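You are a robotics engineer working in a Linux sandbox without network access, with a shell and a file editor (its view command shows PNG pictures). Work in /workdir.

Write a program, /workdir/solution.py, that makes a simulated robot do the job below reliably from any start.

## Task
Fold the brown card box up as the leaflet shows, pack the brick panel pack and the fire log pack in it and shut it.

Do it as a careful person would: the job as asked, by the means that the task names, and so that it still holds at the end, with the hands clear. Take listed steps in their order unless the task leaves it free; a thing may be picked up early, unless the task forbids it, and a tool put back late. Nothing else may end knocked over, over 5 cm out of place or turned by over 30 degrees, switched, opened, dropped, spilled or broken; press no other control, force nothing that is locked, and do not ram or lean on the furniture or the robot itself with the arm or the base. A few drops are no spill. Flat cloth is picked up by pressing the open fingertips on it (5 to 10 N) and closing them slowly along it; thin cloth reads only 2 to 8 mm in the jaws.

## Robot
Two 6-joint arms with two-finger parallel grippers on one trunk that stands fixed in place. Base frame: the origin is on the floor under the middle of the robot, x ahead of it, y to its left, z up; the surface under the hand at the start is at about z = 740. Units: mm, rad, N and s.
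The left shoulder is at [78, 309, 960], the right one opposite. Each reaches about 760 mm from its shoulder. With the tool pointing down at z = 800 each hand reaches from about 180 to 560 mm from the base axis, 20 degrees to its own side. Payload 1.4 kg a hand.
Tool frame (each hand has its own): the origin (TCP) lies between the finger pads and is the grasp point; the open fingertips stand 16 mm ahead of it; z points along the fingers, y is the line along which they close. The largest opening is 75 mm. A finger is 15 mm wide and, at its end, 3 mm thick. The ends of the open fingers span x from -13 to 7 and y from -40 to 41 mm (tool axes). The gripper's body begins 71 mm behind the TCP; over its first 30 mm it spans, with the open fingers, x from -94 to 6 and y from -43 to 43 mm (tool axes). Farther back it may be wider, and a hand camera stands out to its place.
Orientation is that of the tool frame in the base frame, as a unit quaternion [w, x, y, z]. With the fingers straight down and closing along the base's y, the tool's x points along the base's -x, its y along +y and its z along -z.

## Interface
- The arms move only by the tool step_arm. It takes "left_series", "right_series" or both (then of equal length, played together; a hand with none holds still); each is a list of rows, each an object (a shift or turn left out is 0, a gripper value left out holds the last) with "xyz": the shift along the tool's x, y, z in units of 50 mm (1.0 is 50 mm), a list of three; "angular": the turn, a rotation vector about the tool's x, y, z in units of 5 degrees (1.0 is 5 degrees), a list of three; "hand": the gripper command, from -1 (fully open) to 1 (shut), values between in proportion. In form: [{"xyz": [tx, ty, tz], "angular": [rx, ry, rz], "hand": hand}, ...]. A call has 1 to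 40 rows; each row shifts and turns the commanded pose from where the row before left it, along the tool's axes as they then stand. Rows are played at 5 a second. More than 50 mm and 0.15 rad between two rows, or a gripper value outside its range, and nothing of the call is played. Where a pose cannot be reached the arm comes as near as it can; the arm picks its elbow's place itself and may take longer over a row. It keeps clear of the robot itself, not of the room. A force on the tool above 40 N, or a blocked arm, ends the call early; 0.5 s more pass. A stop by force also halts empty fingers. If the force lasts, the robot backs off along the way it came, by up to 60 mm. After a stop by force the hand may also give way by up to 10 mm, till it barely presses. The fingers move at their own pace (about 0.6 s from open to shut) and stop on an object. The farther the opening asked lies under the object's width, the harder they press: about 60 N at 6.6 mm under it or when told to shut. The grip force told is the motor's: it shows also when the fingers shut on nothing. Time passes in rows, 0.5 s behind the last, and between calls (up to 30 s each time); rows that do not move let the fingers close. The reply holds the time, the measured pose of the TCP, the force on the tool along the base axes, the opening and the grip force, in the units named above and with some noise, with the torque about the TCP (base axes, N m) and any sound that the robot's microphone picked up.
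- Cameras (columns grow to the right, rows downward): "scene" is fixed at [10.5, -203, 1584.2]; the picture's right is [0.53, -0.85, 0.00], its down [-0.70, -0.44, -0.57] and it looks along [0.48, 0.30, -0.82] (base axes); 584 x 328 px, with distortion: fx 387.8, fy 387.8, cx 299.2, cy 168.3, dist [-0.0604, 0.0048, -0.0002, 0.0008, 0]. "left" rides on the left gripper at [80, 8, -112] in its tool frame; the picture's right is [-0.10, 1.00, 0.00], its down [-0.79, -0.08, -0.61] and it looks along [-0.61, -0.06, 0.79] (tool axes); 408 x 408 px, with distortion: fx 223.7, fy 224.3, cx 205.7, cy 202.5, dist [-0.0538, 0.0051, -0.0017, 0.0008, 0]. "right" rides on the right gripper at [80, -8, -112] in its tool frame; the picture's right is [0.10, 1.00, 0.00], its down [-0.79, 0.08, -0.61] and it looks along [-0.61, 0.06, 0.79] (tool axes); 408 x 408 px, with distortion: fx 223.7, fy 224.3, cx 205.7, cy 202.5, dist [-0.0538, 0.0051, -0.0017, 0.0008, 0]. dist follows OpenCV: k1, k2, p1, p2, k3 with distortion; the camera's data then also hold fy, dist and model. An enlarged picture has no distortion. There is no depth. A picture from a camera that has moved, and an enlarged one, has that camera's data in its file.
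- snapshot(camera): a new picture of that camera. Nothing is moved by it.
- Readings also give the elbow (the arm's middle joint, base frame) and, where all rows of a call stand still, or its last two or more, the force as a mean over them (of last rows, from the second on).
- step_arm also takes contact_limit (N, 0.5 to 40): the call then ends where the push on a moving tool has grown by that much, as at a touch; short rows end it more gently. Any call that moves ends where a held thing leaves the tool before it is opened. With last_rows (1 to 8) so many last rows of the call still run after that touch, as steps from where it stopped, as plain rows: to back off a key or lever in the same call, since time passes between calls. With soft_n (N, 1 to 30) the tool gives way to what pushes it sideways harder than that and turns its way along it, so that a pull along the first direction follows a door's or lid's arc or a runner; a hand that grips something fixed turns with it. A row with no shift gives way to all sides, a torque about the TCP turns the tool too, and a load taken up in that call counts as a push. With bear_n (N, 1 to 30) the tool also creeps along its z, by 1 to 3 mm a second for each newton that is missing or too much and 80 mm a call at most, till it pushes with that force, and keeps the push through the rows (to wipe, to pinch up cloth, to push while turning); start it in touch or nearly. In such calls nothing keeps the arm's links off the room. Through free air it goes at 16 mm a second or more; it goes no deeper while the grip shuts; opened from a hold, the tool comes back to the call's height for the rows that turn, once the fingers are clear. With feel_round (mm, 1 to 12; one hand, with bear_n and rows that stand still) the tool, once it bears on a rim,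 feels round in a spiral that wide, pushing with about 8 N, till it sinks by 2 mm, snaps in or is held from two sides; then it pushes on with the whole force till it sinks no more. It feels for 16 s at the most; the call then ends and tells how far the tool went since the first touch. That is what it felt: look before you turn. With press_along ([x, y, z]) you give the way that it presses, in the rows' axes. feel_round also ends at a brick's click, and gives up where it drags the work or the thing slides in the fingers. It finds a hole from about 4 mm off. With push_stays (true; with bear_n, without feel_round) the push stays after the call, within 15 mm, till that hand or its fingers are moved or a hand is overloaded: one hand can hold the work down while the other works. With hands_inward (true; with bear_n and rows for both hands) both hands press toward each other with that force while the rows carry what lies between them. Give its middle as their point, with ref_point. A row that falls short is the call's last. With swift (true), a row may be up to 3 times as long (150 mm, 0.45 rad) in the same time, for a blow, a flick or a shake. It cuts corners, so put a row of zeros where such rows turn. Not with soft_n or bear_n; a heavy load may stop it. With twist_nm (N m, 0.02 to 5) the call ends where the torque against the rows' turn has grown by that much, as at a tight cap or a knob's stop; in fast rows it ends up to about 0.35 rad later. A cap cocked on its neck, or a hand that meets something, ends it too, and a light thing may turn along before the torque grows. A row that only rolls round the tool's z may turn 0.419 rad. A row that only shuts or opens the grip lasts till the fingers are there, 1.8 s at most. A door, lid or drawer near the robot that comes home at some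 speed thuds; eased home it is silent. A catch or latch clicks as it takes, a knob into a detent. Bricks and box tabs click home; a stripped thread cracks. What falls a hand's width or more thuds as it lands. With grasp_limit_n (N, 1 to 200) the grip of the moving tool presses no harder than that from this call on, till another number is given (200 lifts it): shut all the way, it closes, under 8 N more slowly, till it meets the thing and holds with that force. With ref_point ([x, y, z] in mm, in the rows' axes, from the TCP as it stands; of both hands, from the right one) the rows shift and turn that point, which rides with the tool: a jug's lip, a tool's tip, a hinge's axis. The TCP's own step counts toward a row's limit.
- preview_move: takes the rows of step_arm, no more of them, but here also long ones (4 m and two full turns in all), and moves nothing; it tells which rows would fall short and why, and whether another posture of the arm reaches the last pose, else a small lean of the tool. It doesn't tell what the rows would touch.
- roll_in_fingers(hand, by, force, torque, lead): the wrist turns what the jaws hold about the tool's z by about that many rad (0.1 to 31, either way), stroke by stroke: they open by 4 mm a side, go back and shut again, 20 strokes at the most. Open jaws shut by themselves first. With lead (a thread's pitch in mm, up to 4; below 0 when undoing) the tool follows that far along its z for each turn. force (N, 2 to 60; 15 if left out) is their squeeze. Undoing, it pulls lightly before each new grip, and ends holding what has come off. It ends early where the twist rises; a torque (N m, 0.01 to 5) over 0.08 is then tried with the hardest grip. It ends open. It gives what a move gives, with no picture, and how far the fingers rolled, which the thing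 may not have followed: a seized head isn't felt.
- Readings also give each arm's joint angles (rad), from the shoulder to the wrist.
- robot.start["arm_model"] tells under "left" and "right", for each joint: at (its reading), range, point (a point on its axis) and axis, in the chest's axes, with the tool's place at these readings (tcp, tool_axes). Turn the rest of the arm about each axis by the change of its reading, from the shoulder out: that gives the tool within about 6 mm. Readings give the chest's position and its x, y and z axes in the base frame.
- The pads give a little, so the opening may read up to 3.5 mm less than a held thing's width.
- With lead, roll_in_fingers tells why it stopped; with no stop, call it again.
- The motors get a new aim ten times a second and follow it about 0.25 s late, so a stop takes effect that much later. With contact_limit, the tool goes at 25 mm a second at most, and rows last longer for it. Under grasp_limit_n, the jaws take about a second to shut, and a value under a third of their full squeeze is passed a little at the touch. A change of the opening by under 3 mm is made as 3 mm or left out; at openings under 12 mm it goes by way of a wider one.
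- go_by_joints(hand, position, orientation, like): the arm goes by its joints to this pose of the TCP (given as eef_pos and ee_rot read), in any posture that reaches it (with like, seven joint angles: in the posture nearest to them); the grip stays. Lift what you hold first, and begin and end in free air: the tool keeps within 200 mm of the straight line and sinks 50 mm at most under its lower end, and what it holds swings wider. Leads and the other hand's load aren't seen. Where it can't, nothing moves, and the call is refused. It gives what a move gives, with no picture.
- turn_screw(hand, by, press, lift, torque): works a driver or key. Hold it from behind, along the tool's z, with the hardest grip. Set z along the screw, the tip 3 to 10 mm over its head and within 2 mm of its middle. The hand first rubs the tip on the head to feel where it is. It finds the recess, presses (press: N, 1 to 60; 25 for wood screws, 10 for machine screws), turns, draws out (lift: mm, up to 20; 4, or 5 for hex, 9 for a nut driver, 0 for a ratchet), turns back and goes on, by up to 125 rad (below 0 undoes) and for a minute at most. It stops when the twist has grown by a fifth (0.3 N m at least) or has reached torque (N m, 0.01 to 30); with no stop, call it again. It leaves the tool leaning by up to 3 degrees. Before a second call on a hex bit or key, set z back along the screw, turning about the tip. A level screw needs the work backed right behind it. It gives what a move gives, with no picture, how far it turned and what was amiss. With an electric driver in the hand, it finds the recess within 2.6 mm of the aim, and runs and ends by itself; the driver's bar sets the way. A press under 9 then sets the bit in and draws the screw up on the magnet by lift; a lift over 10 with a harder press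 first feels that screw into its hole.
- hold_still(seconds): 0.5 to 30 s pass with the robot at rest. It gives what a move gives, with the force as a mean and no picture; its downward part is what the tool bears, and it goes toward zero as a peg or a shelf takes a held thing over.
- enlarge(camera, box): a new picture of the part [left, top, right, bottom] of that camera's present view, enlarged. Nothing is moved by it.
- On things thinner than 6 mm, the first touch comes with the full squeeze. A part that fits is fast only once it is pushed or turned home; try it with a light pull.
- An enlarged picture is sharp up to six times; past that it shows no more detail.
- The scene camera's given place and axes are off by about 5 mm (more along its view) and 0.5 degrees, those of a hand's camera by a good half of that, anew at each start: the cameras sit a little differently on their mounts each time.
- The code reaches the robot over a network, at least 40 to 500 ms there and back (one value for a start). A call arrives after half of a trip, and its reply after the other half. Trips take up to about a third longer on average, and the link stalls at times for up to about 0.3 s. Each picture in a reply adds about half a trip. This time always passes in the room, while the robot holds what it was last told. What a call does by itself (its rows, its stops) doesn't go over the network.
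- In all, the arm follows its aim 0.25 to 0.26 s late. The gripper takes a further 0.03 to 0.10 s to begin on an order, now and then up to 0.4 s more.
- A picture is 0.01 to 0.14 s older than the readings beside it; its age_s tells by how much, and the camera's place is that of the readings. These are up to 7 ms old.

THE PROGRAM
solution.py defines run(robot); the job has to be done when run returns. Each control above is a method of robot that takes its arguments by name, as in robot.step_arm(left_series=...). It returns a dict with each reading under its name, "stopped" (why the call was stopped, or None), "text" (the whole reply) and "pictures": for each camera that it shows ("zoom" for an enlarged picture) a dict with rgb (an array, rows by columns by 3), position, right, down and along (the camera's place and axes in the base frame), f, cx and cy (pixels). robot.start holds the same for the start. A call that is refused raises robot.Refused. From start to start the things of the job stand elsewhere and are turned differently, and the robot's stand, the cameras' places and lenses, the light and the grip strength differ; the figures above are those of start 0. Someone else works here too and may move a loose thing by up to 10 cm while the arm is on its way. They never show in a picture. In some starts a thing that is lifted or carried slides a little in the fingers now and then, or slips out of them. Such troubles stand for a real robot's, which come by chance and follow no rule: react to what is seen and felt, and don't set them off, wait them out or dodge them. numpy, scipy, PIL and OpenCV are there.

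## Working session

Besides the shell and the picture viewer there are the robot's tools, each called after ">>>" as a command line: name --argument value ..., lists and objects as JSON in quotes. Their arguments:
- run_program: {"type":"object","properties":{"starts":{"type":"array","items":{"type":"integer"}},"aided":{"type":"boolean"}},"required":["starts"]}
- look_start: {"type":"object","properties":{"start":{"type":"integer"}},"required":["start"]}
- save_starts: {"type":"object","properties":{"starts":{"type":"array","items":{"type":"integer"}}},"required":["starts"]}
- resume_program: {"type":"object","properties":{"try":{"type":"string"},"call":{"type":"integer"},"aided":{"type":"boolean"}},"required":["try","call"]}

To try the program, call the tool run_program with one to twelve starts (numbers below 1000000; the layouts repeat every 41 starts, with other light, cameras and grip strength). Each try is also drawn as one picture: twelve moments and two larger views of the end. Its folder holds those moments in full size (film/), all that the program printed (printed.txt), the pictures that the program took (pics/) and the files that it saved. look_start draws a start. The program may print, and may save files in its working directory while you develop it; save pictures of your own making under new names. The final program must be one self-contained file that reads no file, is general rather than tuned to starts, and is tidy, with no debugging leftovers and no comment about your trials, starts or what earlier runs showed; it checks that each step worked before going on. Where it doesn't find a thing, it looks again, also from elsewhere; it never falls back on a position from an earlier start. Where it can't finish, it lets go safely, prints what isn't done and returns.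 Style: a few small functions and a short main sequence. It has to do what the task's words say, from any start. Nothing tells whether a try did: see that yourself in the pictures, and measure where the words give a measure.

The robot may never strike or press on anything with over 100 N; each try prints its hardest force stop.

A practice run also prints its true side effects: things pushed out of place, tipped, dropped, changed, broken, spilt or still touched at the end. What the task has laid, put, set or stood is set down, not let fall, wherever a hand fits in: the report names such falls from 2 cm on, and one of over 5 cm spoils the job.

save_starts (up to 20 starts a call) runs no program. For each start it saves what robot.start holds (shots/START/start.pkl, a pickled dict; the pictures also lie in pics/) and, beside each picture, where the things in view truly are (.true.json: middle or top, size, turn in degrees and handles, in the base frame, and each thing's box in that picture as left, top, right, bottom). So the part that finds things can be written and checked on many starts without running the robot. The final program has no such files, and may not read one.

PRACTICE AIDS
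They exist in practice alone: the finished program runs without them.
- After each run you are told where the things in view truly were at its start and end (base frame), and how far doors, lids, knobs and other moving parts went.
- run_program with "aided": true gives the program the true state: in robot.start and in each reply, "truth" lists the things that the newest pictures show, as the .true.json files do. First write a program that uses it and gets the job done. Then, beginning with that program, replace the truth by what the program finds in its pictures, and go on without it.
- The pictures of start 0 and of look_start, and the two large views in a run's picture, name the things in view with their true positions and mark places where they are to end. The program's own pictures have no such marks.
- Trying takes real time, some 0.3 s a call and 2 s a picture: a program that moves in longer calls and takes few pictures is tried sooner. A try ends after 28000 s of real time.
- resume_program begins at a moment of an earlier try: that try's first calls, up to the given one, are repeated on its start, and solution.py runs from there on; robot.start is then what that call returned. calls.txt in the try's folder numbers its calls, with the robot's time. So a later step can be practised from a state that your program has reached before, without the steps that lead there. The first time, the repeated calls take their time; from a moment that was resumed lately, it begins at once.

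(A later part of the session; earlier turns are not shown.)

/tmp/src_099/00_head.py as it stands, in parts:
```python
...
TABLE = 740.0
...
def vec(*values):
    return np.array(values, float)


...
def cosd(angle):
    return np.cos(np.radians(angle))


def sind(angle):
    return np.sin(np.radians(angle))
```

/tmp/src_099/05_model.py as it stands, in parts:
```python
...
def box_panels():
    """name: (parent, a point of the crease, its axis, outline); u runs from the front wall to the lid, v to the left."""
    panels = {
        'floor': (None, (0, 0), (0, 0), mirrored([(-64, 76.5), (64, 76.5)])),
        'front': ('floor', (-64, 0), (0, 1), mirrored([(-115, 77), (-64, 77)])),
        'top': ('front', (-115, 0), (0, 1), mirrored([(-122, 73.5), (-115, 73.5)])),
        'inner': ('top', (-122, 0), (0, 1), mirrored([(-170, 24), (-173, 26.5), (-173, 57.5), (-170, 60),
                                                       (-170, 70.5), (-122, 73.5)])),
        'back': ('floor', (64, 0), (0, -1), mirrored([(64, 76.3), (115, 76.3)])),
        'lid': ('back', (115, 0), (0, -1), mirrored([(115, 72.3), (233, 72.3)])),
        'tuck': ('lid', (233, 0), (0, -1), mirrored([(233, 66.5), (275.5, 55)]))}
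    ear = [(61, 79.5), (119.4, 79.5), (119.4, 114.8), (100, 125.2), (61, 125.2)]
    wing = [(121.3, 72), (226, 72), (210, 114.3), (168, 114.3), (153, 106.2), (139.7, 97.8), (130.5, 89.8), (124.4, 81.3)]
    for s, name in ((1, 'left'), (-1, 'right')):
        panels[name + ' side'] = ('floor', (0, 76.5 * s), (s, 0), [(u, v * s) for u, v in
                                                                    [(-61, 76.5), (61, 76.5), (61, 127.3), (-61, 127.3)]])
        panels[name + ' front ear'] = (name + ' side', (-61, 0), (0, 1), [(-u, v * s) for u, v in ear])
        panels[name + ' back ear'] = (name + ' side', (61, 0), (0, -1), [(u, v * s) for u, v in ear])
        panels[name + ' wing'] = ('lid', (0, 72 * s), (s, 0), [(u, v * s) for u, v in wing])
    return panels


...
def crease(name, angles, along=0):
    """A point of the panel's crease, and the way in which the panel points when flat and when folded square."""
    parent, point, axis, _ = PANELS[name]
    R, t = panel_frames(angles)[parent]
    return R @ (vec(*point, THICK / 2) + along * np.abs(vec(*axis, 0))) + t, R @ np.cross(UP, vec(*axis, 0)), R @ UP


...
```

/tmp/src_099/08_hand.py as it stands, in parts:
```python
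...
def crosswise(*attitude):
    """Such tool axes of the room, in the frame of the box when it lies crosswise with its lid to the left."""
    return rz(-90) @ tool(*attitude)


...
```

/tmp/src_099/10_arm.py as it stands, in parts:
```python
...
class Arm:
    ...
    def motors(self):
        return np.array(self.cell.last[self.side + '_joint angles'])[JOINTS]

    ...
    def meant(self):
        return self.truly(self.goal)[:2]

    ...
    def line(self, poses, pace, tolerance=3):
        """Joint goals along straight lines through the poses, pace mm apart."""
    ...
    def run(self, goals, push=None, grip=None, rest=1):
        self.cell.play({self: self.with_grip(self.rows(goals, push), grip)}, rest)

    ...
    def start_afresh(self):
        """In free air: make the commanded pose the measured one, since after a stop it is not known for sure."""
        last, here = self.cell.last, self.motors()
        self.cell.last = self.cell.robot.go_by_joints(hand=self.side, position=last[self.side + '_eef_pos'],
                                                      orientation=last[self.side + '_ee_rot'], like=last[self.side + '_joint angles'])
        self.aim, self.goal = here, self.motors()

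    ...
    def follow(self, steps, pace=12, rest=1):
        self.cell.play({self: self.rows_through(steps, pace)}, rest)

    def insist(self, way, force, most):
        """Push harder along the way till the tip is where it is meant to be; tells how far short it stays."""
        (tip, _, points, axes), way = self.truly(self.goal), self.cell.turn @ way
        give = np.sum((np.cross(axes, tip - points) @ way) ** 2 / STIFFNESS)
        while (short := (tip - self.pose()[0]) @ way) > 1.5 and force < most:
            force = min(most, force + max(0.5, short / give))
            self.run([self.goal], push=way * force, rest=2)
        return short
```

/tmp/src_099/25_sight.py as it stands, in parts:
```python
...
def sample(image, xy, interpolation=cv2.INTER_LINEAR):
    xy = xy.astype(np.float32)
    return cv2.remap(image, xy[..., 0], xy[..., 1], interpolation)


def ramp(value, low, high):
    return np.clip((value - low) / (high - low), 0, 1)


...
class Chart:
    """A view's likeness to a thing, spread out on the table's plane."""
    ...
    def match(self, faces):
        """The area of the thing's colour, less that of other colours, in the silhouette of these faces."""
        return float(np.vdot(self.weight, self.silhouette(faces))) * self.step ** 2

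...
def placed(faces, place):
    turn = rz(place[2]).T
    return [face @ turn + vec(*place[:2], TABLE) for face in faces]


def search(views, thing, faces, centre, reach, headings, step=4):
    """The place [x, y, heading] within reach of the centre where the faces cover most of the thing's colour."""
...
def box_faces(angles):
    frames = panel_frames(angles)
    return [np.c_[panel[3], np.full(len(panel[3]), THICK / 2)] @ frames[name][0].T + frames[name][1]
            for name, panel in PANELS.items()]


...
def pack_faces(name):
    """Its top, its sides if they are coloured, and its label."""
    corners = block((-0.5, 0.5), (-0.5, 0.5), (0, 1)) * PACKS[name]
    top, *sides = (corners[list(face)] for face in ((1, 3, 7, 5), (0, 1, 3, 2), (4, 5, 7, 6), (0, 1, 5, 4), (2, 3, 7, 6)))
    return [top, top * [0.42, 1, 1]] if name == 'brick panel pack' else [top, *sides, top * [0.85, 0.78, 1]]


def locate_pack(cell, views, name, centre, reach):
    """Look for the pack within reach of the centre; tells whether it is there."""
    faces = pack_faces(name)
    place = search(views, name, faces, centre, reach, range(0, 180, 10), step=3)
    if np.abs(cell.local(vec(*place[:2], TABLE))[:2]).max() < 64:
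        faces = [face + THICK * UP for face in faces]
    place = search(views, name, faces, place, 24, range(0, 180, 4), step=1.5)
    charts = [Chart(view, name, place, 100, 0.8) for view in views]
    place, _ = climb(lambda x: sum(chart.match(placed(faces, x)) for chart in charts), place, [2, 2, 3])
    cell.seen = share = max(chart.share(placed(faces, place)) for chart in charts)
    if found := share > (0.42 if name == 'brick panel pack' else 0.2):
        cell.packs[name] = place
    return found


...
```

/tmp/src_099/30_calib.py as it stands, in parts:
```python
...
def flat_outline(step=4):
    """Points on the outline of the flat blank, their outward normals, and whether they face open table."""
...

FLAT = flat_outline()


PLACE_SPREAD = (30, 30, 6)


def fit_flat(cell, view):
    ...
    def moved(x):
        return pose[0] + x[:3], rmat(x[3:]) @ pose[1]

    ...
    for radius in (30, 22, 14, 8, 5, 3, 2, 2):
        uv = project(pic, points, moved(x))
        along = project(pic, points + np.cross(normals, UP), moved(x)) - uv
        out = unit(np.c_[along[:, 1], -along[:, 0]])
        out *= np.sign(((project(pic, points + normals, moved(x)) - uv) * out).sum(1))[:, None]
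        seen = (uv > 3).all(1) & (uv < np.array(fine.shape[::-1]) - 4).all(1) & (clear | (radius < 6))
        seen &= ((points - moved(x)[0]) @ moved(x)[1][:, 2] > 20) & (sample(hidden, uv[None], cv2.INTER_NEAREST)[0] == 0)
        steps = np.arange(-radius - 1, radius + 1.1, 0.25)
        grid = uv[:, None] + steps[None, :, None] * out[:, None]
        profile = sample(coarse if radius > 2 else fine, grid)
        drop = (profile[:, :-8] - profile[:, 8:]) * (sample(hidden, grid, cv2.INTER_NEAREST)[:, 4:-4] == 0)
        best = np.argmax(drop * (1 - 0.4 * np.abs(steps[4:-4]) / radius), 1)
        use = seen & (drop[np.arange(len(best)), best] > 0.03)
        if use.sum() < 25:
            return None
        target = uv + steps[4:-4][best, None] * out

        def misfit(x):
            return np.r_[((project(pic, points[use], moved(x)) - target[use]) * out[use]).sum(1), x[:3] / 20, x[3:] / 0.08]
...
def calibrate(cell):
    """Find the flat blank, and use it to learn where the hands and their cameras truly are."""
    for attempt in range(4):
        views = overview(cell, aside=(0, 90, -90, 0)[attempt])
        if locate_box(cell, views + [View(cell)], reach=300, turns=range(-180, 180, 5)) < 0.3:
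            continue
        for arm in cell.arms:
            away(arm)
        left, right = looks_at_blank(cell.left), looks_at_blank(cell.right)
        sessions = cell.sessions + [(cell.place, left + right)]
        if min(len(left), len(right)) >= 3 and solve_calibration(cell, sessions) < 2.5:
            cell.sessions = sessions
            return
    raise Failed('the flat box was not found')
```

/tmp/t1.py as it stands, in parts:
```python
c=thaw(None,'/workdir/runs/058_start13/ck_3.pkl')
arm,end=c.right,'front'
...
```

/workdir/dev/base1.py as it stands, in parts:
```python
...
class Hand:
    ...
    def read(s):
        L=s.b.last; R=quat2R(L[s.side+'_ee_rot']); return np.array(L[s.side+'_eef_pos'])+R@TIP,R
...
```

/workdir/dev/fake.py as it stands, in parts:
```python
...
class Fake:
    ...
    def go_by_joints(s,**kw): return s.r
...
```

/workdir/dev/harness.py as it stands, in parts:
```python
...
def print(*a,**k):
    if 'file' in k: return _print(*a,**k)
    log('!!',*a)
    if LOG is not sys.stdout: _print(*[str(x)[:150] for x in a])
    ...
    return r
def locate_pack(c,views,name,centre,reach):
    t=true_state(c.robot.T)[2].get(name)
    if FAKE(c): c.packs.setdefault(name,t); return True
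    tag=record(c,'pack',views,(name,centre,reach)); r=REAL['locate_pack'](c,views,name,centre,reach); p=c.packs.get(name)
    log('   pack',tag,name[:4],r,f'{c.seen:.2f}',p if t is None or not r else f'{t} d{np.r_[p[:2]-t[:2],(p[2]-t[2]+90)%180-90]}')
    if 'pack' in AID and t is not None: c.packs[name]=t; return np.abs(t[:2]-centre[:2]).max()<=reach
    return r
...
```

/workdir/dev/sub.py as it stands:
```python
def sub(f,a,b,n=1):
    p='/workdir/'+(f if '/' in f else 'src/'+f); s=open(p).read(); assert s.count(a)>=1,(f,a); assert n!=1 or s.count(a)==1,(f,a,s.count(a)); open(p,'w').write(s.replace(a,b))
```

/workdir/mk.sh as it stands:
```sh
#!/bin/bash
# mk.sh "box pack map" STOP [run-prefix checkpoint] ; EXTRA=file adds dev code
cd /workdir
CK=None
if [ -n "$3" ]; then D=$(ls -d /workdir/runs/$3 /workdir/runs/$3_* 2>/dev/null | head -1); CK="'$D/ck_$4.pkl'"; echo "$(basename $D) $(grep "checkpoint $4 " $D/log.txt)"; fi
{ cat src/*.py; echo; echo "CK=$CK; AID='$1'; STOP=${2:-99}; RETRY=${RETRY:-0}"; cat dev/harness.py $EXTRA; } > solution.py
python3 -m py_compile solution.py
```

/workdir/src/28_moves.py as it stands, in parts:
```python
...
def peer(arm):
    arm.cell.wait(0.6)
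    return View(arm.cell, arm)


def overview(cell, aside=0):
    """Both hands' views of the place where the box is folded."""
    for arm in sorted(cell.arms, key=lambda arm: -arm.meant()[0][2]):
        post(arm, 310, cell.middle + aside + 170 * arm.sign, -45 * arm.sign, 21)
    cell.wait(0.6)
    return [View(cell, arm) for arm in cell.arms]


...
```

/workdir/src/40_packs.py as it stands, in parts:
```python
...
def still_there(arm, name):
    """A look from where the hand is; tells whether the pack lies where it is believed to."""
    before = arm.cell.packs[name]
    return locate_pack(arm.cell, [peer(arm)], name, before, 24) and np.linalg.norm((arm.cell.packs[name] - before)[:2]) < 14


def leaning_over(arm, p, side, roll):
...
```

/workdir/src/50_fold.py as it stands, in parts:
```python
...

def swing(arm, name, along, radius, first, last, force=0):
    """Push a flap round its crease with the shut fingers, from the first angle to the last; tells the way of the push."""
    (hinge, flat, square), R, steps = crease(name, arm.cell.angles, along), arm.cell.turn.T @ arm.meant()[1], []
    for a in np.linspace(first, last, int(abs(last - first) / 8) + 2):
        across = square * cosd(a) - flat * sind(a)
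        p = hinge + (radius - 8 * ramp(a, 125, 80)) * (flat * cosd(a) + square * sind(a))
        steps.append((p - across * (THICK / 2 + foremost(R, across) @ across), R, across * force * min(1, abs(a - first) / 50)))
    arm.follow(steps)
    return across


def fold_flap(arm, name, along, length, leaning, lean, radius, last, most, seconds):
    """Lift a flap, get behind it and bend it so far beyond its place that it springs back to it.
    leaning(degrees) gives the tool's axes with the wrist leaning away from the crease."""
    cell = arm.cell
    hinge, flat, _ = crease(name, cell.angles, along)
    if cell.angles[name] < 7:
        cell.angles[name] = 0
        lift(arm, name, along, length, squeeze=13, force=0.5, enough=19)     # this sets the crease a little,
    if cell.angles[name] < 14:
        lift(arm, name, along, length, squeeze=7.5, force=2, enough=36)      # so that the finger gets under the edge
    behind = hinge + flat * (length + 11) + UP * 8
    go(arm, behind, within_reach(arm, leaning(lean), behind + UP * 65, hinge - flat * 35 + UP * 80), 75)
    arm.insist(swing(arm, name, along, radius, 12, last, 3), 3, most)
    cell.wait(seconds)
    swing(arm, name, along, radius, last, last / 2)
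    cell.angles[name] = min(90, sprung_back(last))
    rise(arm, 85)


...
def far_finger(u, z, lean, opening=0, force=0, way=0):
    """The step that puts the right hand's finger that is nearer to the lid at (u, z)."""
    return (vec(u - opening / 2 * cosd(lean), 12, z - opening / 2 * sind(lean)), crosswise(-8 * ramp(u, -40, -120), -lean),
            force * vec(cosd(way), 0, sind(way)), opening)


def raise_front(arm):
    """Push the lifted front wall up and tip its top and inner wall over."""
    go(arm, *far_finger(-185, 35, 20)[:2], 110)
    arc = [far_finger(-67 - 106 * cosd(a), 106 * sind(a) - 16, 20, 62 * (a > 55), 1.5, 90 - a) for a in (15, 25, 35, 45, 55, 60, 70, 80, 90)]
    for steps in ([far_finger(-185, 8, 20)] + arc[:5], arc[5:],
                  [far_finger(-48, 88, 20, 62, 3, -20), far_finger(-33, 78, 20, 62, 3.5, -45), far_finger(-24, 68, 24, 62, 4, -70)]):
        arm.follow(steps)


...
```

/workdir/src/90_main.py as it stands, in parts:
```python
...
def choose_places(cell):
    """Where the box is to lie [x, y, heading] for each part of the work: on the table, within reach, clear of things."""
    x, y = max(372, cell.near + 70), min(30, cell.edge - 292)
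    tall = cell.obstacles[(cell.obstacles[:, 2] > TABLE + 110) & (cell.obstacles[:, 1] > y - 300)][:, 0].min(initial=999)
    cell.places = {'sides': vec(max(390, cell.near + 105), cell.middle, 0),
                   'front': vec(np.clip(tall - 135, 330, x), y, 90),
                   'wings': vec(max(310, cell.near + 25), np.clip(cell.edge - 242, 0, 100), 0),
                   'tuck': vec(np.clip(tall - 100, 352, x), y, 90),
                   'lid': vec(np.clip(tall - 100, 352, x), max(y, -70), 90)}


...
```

```bash
cd /workdir; python3 - <<'E'
import re,glob,numpy as np
for d in sorted(sum([glob.glob(f'runs/{p}_start*') for p in ('073','074','083','090','099','100')],[])):
    prev={}; out=[]
    for l in open(d+'/moves.txt'):
        w=l.split()
        if len(w)<3: continue
        for k,pat in (('box',r'box\((-?\d+),(-?\d+)'),('b',r' b\[(-?[\d.]+), (-?[\d.]+)'),('f',r' f\[(-?[\d.]+), (-?[\d.]+)')):
            m=re.search(pat,l)
            if not m: continue
            p=np.array(m.groups(),float)
            if k in prev and np.linalg.norm(p-prev[k])>14 and not w[2].startswith(('drag','shift','put_in','slide_pack','move<shift','shut_lid','<lambda','rise<<l')): out.append(f'{k} {w[0]} {w[2][:26]} {np.round(p-prev[k]).astype(int)}')
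            prev[k]=p
    if out: print(d[5:],*out[:5],sep=' | ')
E
```

```text
073_start5 | b #96 come_down<slide_pack<park [-6 59] | b #97 settle<come_down<slide_pac [-3 28]
074_start0 | f #119 come_down<slide_pack<attem [13 57] | f #120 settle<come_down<slide_pac [ 8 35]
074_start11 | box #562 lock_front<fold_front<atte [  3 -15] | box #623 lock_front<fold_front<atte [  5 -19] | box #687 lock_front<fold_front<atte [  4 -17] | box #688 rise<lock_front<fold_front [ -3 -14] | box #748 lock_front<fold_front<atte [  4 -16]
083_start14 | f #102 come_down<slide_pack<attem [-47   5] | f #103 settle<come_down<slide_pac [-24   2]
083_start15 | f #126 come_down<slide_pack<attem [48 34] | f #127 settle<come_down<slide_pac [19 13]
083_start4 | b #81 come_down<slide_pack<attem [-48  13] | b #82 settle<come_down<slide_pac [-22   6]
099_start1 | f #116 come_down<slide_pack<attem [ 0 49] | f #117 settle<come_down<slide_pac [ 1 37]
099_start6 | b #112 come_down<slide_pack<attem [-13  51]
```

```bash
cd /workdir; cp -r src /tmp/src_100; python3 - <<'E'
exec(open('dev/sub.py').read())
sub('src/10_arm.py','''        """Push harder along the way till the tip is where it is meant to be; tells how far short it stays."""''','''        """Push harder along the way till the tip is where it is meant to be; tells the force that it took."""''')
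sub('src/10_arm.py','''            self.run([self.goal], push=way * force, rest=2)
        return short
''','''            self.run([self.goal], push=way * force, rest=2)
        return force
''')
sub('src/50_fold.py','''def swing(arm, name, along, radius, first, last, force=0):
    """Push a flap round its crease with the shut fingers, from the first angle to the last; tells the way of the push."""
    (hinge, flat, square), R, steps = crease(name, arm.cell.angles, along), arm.cell.turn.T @ arm.meant()[1], []
''','''def swing(arm, name, along, radius, first, last, force=0):
    """Push a flap round its crease with the shut fingers, from the first angle to the last; tells the push's way.
    The force grows over the first 50 degrees from where the flap rests."""
    (hinge, flat, square), R, steps = crease(name, arm.cell.angles, along), arm.cell.turn.T @ arm.meant()[1], []
''')
E
grep -n "swing(" src/*.py; awk 'length>120{print FILENAME":"FNR": "length}' src/*.py | wc -l; awk 'length>130{print FILENAME":"FNR": "$0}' src/*.py
```

```text
src/50_fold.py:112:def swing(arm, name, along, radius, first, last, force=0):
src/50_fold.py:136:    arm.insist(swing(arm, name, along, radius, 12, last, 3), 3, most)
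src/50_fold.py:138:    swing(arm, name, along, radius, last, last / 2)
src/50_fold.py:292:    arm.insist(swing(arm, name, 112 * s, 42, 55, 147, 1.5), 1.5, 4)
src/50_fold.py:294:    swing(arm, name, 112 * s, 42, 147, 80)
31
src/10_arm.py:119:             rows.append({'xyz': list(R0.T @ (p1 - R1 @ TIP - p0 + R0 @ TIP) / 50), 'angular': list(np.degrees(rvec(R0.T @ R1)) / 5)})
src/10_arm.py:163:                                                       orientation=last[self.side + '_ee_rot'], like=last[self.side + '_joint angles'])
src/25_sight.py:189:     bare = [cv2.erode(((view.likeness('card') < -0.6) & (view.light > -0.6) & (view.hidden == 0)).astype(np.uint8), np.ones((7, 7)))
src/50_fold.py:210:     arc = [far_finger(-67 - 106 * cosd(a), 106 * sind(a) - 16, 20, 62 * (a > 55), 1.5, 90 - a) for a in (15, 25, 35, 45, 55, 60, 70, 80, 90)]
src/50_fold.py:212:                   [far_finger(-48, 88, 20, 62, 3, -20), far_finger(-33, 78, 20, 62, 3.5, -45), far_finger(-24, 68, 24, 62, 4, -70)]):
src/50_fold.py:358:     for slope, bend, force, counter in ((151, 58, 0.5, 0), (151, 80, 1.5, 0.5), (151, 98, 2.5, 1.5), (152, 116, 3.5, 2.5), (160, 113, 3.5, 2.5)):
```

```bash
cd /workdir; python3 - <<'E'
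exec(open('dev/sub.py').read())
sub('src/50_fold.py','''tells the push's way.
    The force grows over the first 50 degrees from where the flap rests."""''','''tells the push's way."""''')
sub('src/50_fold.py','''across * force * min(1, abs(a - first) / 50)))''','''across * force * ramp(a, 12, 62)))''')
sub('src/50_fold.py','''    arm.insist(swing(arm, name, along, radius, 12, last, 3), 3, most)
''','''    force = arm.insist(swing(arm, name, along, radius, 12, 88, 3), 3, 4.6)
    arm.insist(swing(arm, name, along, radius, 88, last, force), force, most)
''')
sub('src/50_fold.py','force=2, enough=36)','force=2, enough=38)')
sub('src/25_sight.py','    cell.seen = share = max(','    share = max(')
sub('dev/harness.py',"f'{c.seen:.2f}'","f'{max(SHARES):.2f}'")
sub('dev/harness.py',"def locate_pack(c,views,name,centre,reach):\n","SHARES=[]; _share=Chart.share\nChart.share=lambda s,f:(SHARES.append(_share(s,f)),SHARES[-1])[1]\ndef locate_pack(c,views,name,centre,reach):\n    SHARES.clear()\n")
sub('src/30_calib.py','''    for attempt in range(4):
        views = overview(cell, aside=(0, 90, -90, 0)[attempt])
''','''    for aside in (0, 90, -90, 0):
        views = overview(cell, aside)
''')
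sub('src/30_calib.py','''        grid = uv[:, None] + steps[None, :, None] * out[:, None]
        profile = sample(coarse if radius > 2 else fine, grid)
        drop = (profile[:, :-8] - profile[:, 8:]) * (sample(hidden, grid, cv2.INTER_NEAREST)[:, 4:-4] == 0)''','''        across = uv[:, None] + steps[None, :, None] * out[:, None]
        profile = sample(coarse if radius > 2 else fine, across)
        drop = (profile[:, :-8] - profile[:, 8:]) * (sample(hidden, across, cv2.INTER_NEAREST)[:, 4:-4] == 0)''')
sub('src/30_calib.py','''FLAT = flat_outline()


PLACE_SPREAD = (30, 30, 6)
''','''FLAT = flat_outline()
PLACE_SPREAD = (30, 30, 6)      # how far off the blank's place [x, y, heading] may be before the calibration
''')
E
awk 'length>120{print FILENAME":"FNR": "$0}' src/*.py | cut -c5-
```

```text
05_model.py:12:     """name: (parent, a point of the crease, its axis, outline); u runs from the front wall to the lid, v to the left."""
05_model.py:23:     wing = [(121.3, 72), (226, 72), (210, 114.3), (168, 114.3), (153, 106.2), (139.7, 97.8), (130.5, 89.8), (124.4, 81.3)]
05_model.py:26:                                                                     [(-61, 76.5), (61, 76.5), (61, 127.3), (-61, 127.3)]])
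10_arm.py:95:             n = int(max(1, np.ceil(np.linalg.norm(p - p0) / pace), np.ceil(np.linalg.norm(turn) / min(0.1, pace / 150))))
10_arm.py:119:             rows.append({'xyz': list(R0.T @ (p1 - R1 @ TIP - p0 + R0 @ TIP) / 50), 'angular': list(np.degrees(rvec(R0.T @ R1)) / 5)})
10_arm.py:137:             way = np.where(np.abs(step) > 4e-4, np.sign(step), np.where(np.abs(strain) > 2e-3, np.sign(strain), self.way))
10_arm.py:163:                                                       orientation=last[self.side + '_ee_rot'], like=last[self.side + '_joint angles'])
25_sight.py:74:             flat = self.eye[:2] + (face - self.eye)[:, :2] * (self.eye[2] - TABLE) / np.maximum(self.eye[2] - face[:, 2:], 20)
25_sight.py:113:                 best, x = max([(best, x), (score(x + step), x + step), (score(x - step), x - step)], key=lambda pair: pair[0])
25_sight.py:157:     top, *sides = (corners[list(face)] for face in ((1, 3, 7, 5), (0, 1, 3, 2), (4, 5, 7, 6), (0, 1, 5, 4), (2, 3, 7, 6)))
25_sight.py:189:     bare = [cv2.erode(((view.likeness('card') < -0.6) & (view.light > -0.6) & (view.hidden == 0)).astype(np.uint8), np.ones((7, 7)))
25_sight.py:192:     for face in placed(box_faces(cell.angles), cell.place) + [placed(pack_faces(name), at)[0] for name, at in cell.packs.items()]:
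30_calib.py:47:         seen &= ((points - moved(x)[0]) @ moved(x)[1][:, 2] > 20) & (sample(hidden, uv[None], cv2.INTER_NEAREST)[0] == 0)
30_calib.py:59:             return np.r_[((project(pic, points[use], moved(x)) - target[use]) * out[use]).sum(1), x[:3] / 20, x[3:] / 0.08]
30_calib.py:61:         result = least_squares(misfit, x, loss='cauchy', f_scale=max(0.4, radius / 5), x_scale=[1, 1, 1, .005, .005, .005])
30_calib.py:82:                 errors += [(p + axes @ lever - cell.at(*position + R @ lever)) / 0.6, rvec(axes @ (cell.turn @ R).T) / 0.004]
40_packs.py:24:     return locate_pack(arm.cell, [peer(arm)], name, before, 24) and np.linalg.norm((arm.cell.packs[name] - before)[:2]) < 14
40_packs.py:54:         routes.append((-3 * np.sum(ramp(gaps[0], 22, 2) ** 3) * 5 - np.sum(ramp(gaps[1], 12, 2)) - 0.3 * len(route), route))
50_fold.py:11:             ends.append(cell.turn @ within_reach(arm, cell.turn.T @ tool(0, 12 * arm.sign), vec(u, v, 0), vec(u, v, 85)))
50_fold.py:33:     R = next((R for R in leaning if arm.reaches(poses(R)) and arm.reaches(poses(R, vec(0, -12, 60))[::12])), leaning[-1])
50_fold.py:172:                 if arm.reaches([(cell.at(*pose(lean, b)[0]), cell.turn @ pose(lean, a)[1]) for b in (a, a if a > 50 else 0)])]
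50_fold.py:203:     return (vec(u - opening / 2 * cosd(lean), 12, z - opening / 2 * sind(lean)), crosswise(-8 * ramp(u, -40, -120), -lean),
50_fold.py:210:     arc = [far_finger(-67 - 106 * cosd(a), 106 * sind(a) - 16, 20, 62 * (a > 55), 1.5, 90 - a) for a in (15, 25, 35, 45, 55, 60, 70, 80, 90)]
50_fold.py:212:                   [far_finger(-48, 88, 20, 62, 3, -20), far_finger(-33, 78, 20, 62, 3.5, -45), far_finger(-24, 68, 24, 62, 4, -70)]):
50_fold.py:240:             arm.follow([far_finger(u, z, lean, (u + 71) / cosd(lean), force + more, -80 if angle < 30 else -108)], rest=2)
50_fold.py:333:     p = vec(64 + 51 * cosd(back) + along * cosd(back + lid), 0, 1.4 + 51 * sind(back) + along * sind(back + lid)) - inward * 1.4
50_fold.py:349:     for steps in ([(18, 2, 112, 0), (28, 4, 100, 0.5)], [(42, 7, 88, 1), (56, 11, 76, 1)], [(70, 17, 65, 1.5), (82, 25, 62, 2)],
50_fold.py:358:     for slope, bend, force, counter in ((151, 58, 0.5, 0), (151, 80, 1.5, 0.5), (151, 98, 2.5, 1.5), (152, 116, 3.5, 2.5), (160, 113, 3.5, 2.5)):
90_main.py:15:     """Where the box is to lie [x, y, heading] for each part of the work: on the table, within reach, clear of things."""
90_main.py:17:     tall = cell.obstacles[(cell.obstacles[:, 2] > TABLE + 110) & (cell.obstacles[:, 1] > y - 300)][:, 0].min(initial=999)
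```

```bash
cd /workdir; cat src/*.py > /tmp/before.py; python3 - <<'E'
import glob,re
def wrap(line):
    """break at the last top-most comma / operator that keeps both parts within 120, aligned with the open bracket"""
    best=None; stack=[]; quote=None
    for i,ch in enumerate(line):
        if quote:
            if ch==quote: quote=None
            continue
        if ch in '\'"': quote=ch
        elif ch in '([{': stack.append(i)
        elif ch in ')]}': stack and stack.pop()
        elif ch==' ' and stack and (line[i-1]==',' or re.match(r' (for|if) ',line[i:])):
            a,b=line[:i],' '*(stack[-1]+1)+line[i+1:]
            if len(a)<=120 and len(b)<=120:
                key=(-len(stack),line[i:i+5]==' for ',-abs(len(a)-len(b)))
                if best is None or key>best[0]: best=(key,a+'\n'+b)
    return best and best[1]
for f in sorted(glob.glob('src/*.py')):
    L=open(f).read().split('\n')
    for i,l in enumerate(L):
        if len(l)>120:
            w=wrap(l) if '"""' not in l else None
            if w: L[i]=w; print(w)
            else: print('  LEFT',f[4:],l.strip()[:60])
    open(f,'w').write('\n'.join(L))
E
cat src/*.py > /tmp/after.py; python3 -c "
import ast;print(ast.dump(ast.parse(open('/tmp/before.py').read()))==ast.dump(ast.parse(open('/tmp/after.py').read())))"
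```

```text
  LEFT 05_model.py """name: (parent, a point of the crease, its axis, outline);
    wing = [(121.3, 72), (226, 72), (210, 114.3), (168, 114.3),
            (153, 106.2), (139.7, 97.8), (130.5, 89.8), (124.4, 81.3)]
                                                                    [(-61, 76.5), (61, 76.5),
                                                                     (61, 127.3), (-61, 127.3)]])
            n = int(max(1, np.ceil(np.linalg.norm(p - p0) / pace),
                        np.ceil(np.linalg.norm(turn) / min(0.1, pace / 150))))
            rows.append({'xyz': list(R0.T @ (p1 - R1 @ TIP - p0 + R0 @ TIP) / 50),
                         'angular': list(np.degrees(rvec(R0.T @ R1)) / 5)})
            way = np.where(np.abs(step) > 4e-4, np.sign(step),
                           np.where(np.abs(strain) > 2e-3, np.sign(strain), self.way))
  LEFT 10_arm.py orientation=last[self.side + '_ee_rot'], like=last[self.side
  LEFT 25_sight.py flat = self.eye[:2] + (face - self.eye)[:, :2] * (self.eye[2
                best, x = max([(best, x), (score(x + step), x + step), (score(x - step), x - step)],
                              key=lambda pair: pair[0])
    top, *sides = (corners[list(face)]
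                   for face in ((1, 3, 7, 5), (0, 1, 3, 2), (4, 5, 7, 6), (0, 1, 5, 4), (2, 3, 7, 6)))
    bare = [cv2.erode(((view.likeness('card') < -0.6) & (view.light > -0.6) & (view.hidden == 0)).astype(np.uint8),
                      np.ones((7, 7)))
    for face in placed(box_faces(cell.angles), cell.place) + [placed(pack_faces(name), at)[0]
                                                              for name, at in cell.packs.items()]:
        seen &= ((points - moved(x)[0]) @ moved(x)[1][:, 2] > 20) & (sample(hidden, uv[None],
                                                                            cv2.INTER_NEAREST)[0] == 0)
            return np.r_[((project(pic, points[use], moved(x)) - target[use]) * out[use]).sum(1),
                         x[:3] / 20, x[3:] / 0.08]
        result = least_squares(misfit, x, loss='cauchy', f_scale=max(0.4, radius / 5),
                               x_scale=[1, 1, 1, .005, .005, .005])
                errors += [(p + axes @ lever - cell.at(*position + R @ lever)) / 0.6,
                           rvec(axes @ (cell.turn @ R).T) / 0.004]
    return locate_pack(arm.cell, [peer(arm)], name, before,
                       24) and np.linalg.norm((arm.cell.packs[name] - before)[:2]) < 14
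        routes.append((-3 * np.sum(ramp(gaps[0], 22, 2) ** 3) * 5 - np.sum(ramp(gaps[1], 12, 2)) - 0.3 * len(route),
                       route))
            ends.append(cell.turn @ within_reach(arm, cell.turn.T @ tool(0, 12 * arm.sign),
                                                 vec(u, v, 0), vec(u, v, 85)))
    R = next((R for R in leaning if arm.reaches(poses(R)) and arm.reaches(poses(R, vec(0, -12, 60))[::12])),
             leaning[-1])
                if arm.reaches([(cell.at(*pose(lean, b)[0]), cell.turn @ pose(lean, a)[1])
                                for b in (a, a if a > 50 else 0)])]
    return (vec(u - opening / 2 * cosd(lean), 12, z - opening / 2 * sind(lean)),
            crosswise(-8 * ramp(u, -40, -120), -lean),
    arc = [far_finger(-67 - 106 * cosd(a), 106 * sind(a) - 16, 20, 62 * (a > 55), 1.5, 90 - a)
           for a in (15, 25, 35, 45, 55, 60, 70, 80, 90)]
                  [far_finger(-48, 88, 20, 62, 3, -20), far_finger(-33, 78, 20, 62, 3.5, -45),
                   far_finger(-24, 68, 24, 62, 4, -70)]):
            arm.follow([far_finger(u, z, lean, (u + 71) / cosd(lean), force + more, -80 if angle < 30 else -108)],
                       rest=2)
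    p = vec(64 + 51 * cosd(back) + along * cosd(back + lid), 0,
            1.4 + 51 * sind(back) + along * sind(back + lid)) - inward * 1.4
    for steps in ([(18, 2, 112, 0), (28, 4, 100, 0.5)],
                  [(42, 7, 88, 1), (56, 11, 76, 1)], [(70, 17, 65, 1.5), (82, 25, 62, 2)],
    for slope, bend, force, counter in ((151, 58, 0.5, 0), (151, 80, 1.5, 0.5), (151, 98, 2.5, 1.5),
                                        (152, 116, 3.5, 2.5), (160, 113, 3.5, 2.5)):
  LEFT 90_main.py """Where the box is to lie [x, y, heading] for each part of 
    tall = cell.obstacles[(cell.obstacles[:, 2] > TABLE + 110) & (cell.obstacles[:, 1] > y - 300)][:,
                                                                                                   0].min(initial=999)
True
```

```bash
cd /workdir; python3 - <<'E'
exec(open('dev/sub.py').read())
sub('src/05_model.py','''"""name: (parent, a point of the crease, its axis, outline); u runs from the front wall to the lid, v to the left."""''','''"""name: (parent, a point of the crease, its axis, outline).
    In the box frame, u runs from the front wall to the lid and v to the left."""''')
sub('src/05_model.py','''        panels[name + ' side'] = ('floor', (0, 76.5 * s), (s, 0), [(u, v * s) for u, v in
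                                                                    [(-61, 76.5), (61, 76.5),
                                                                     (61, 127.3), (-61, 127.3)]])
''','''        panels[name + ' side'] = ('floor', (0, 76.5 * s), (s, 0), [(u, v * s) for u, v in side])
''')
sub('src/05_model.py','''    ear = [(61, 79.5)''','''    side = [(-61, 76.5), (61, 76.5), (61, 127.3), (-61, 127.3)]
    ear = [(61, 79.5)''')
sub('src/10_arm.py','''        last, here = self.cell.last, self.motors()
        self.cell.last = self.cell.robot.go_by_joints(hand=self.side, position=last[self.side + '_eef_pos'],
                                                      orientation=last[self.side + '_ee_rot'], like=last[self.side + '_joint angles'])
''','''        here = self.motors()
        p, q, joints = (self.cell.last[self.side + name] for name in ('_eef_pos', '_ee_rot', '_joint angles'))
        self.cell.last = self.cell.robot.go_by_joints(hand=self.side, position=p, orientation=q, like=joints)
''')
sub('src/25_sight.py','''            flat = self.eye[:2] + (face - self.eye)[:, :2] * (self.eye[2] - TABLE) / np.maximum(self.eye[2] - face[:, 2:], 20)
''','''            stretch = (self.eye[2] - TABLE) / np.maximum(self.eye[2] - face[:, 2:], 20)
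            flat = self.eye[:2] + (face - self.eye)[:, :2] * stretch
''')
sub('src/25_sight.py','''    for face in placed(box_faces(cell.angles), cell.place) + [placed(pack_faces(name), at)[0]
                                                              for name, at in cell.packs.items()]:
''','''    tops = [placed(pack_faces(name), at)[0] for name, at in cell.packs.items()]
    for face in placed(box_faces(cell.angles), cell.place) + tops:
''')
sub('src/30_calib.py','''        seen &= ((points - moved(x)[0]) @ moved(x)[1][:, 2] > 20) & (sample(hidden, uv[None],
                                                                            cv2.INTER_NEAREST)[0] == 0)
''','''        seen &= (points - moved(x)[0]) @ moved(x)[1][:, 2] > 20
        seen &= sample(hidden, uv[None], cv2.INTER_NEAREST)[0] == 0
''')
sub('src/40_packs.py','''    before = arm.cell.packs[name]
    return locate_pack(arm.cell, [peer(arm)], name, before,
                       24) and np.linalg.norm((arm.cell.packs[name] - before)[:2]) < 14
''','''    cell, before = arm.cell, arm.cell.packs[name]
    return locate_pack(cell, [peer(arm)], name, before, 24) and np.linalg.norm((cell.packs[name] - before)[:2]) < 14
''')
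sub('src/40_packs.py','''        routes.append((-3 * np.sum(ramp(gaps[0], 22, 2) ** 3) * 5 - np.sum(ramp(gaps[1], 12, 2)) - 0.3 * len(route),
                       route))
''','''        routes.append((-15 * np.sum(ramp(gaps[0], 22, 2) ** 3) - np.sum(ramp(gaps[1], 12, 2)) - 0.3 * len(route), route))
'''.replace('''        routes.append((-15 * np.sum(ramp(gaps[0], 22, 2) ** 3) - np.sum(ramp(gaps[1], 12, 2)) - 0.3 * len(route), route))''','''        cost = 15 * np.sum(ramp(gaps[0], 22, 2) ** 3) + np.sum(ramp(gaps[1], 12, 2)) + 0.3 * len(route)
        routes.append((-cost, route))'''))
sub('src/50_fold.py','''    return (vec(u - opening / 2 * cosd(lean), 12, z - opening / 2 * sind(lean)),
            crosswise(-8 * ramp(u, -40, -120), -lean),
            force * vec(cosd(way), 0, sind(way)), opening)''','''    p = vec(u - opening / 2 * cosd(lean), 12, z - opening / 2 * sind(lean))
    return p, crosswise(-8 * ramp(u, -40, -120), -lean), force * vec(cosd(way), 0, sind(way)), opening''')
sub('src/50_fold.py','''    for steps in ([far_finger(-185, 8, 20)] + arc[:5], arc[5:],
                  [far_finger(-48, 88, 20, 62, 3, -20), far_finger(-33, 78, 20, 62, 3.5, -45),
                   far_finger(-24, 68, 24, 62, 4, -70)]):
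''','''    over = [far_finger(-48, 88, 20, 62, 3, -20), far_finger(-33, 78, 20, 62, 3.5, -45),
            far_finger(-24, 68, 24, 62, 4, -70)]
    for steps in ([far_finger(-185, 8, 20)] + arc[:5], arc[5:], over):
''')
sub('src/50_fold.py','''            arm.follow([far_finger(u, z, lean, (u + 71) / cosd(lean), force + more, -80 if angle < 30 else -108)],
                       rest=2)
''','''            way = -80 if angle < 30 else -108
            arm.follow([far_finger(u, z, lean, (u + 71) / cosd(lean), force + more, way)], rest=2)
''')
sub('src/50_fold.py','''    for steps in ([(18, 2, 112, 0), (28, 4, 100, 0.5)],
                  [(42, 7, 88, 1), (56, 11, 76, 1)], [(70, 17, 65, 1.5), (82, 25, 62, 2)],
                  [(89, 35, 61, 2)], [(90, 46, 60, 2)], [(90, 56, 60, 2)]):''','''    for steps in ([(18, 2, 112, 0), (28, 4, 100, 0.5)], [(42, 7, 88, 1), (56, 11, 76, 1)],
                  [(70, 17, 65, 1.5), (82, 25, 62, 2)], [(89, 35, 61, 2)], [(90, 46, 60, 2)], [(90, 56, 60, 2)]):''')
sub('src/90_main.py','''"""Where the box is to lie [x, y, heading] for each part of the work: on the table, within reach, clear of things."""''','''"""Where the box is to lie [x, y, heading] for each part of the work: on the table, in reach, clear of things."""''')
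s=open('src/90_main.py').read(); a=s.index('    tall = cell.obstacles['); b=s.index('    cell.places = {')
open('src/90_main.py','w').write(s[:a]+'''    tall = min((p[0] for p in cell.obstacles if p[2] > TABLE + 110 and p[1] > y - 300), default=999)
'''+s[b:])
E
awk 'length>120{print FILENAME":"FNR": "$0}' src/*.py; python3 -m pyflakes <(cat src/*.py) 2>&1 | head; RETRY=99 ./mk.sh "box pack map" 99; ./drys.sh 9 13 | grep -v ": 9}" | cut -c1-110; tail -n1 /tmp/dry_9.txt /tmp/dry_13.txt
```

```text
python3.13: No module named pyflakes
-- 9
 > calibrate {'hands': 21} (array([380.9, 96.1, 810.]), ['run', 'travel', 'looks_at_blank', 'calibrate', 'g'])
 > slide_pack fire log pack {'right-rod': 22} (array([446.3, -152.1, 844.5]), ['run', 'move', 'come_down', 'sl
 > slide_pack brick panel pack {'right-rod': 17} (array([445.4, -114.9, 757.7]), ['slide_pack', 'g', 'attempt'
 > lift left side {'right-right side': 6}
 > fold_side left {'right-right side': 6}
 > lift front {'left-right back ear': 5}
 > lift_front {'left-right back ear': 5}
 > roll_front {'left-right back ear': 5}
 > lock_front {'hands': 24, } (array([318. , -27.2, 763.1]), ['run', 'travel', 'post', 'away', 'lock_front'])
-- 13
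 > slide_pack fire log pack {'right-rod': 21} (array([489. , -86.2, 759.2]), ['slide_pack', 'g', 'attempt', 'p
 > lift left side {'right-right side': 6}
 > fold_side left {'right-right side': 6}
 > lift left wing {'right-right wing': 6}
 > fold_wing left {'right-right wing': 6}
 > shift {'right-right wing': 6}
 > DONE {}
==> /tmp/dry_9.txt <==
 > DONE {}

==> /tmp/dry_13.txt <==
 > DONE {}
```

```bash
cd /workdir; RETRY=25 ./mk.sh "" 99; cp -r src /tmp/src_101
```

```text
(no output)
```

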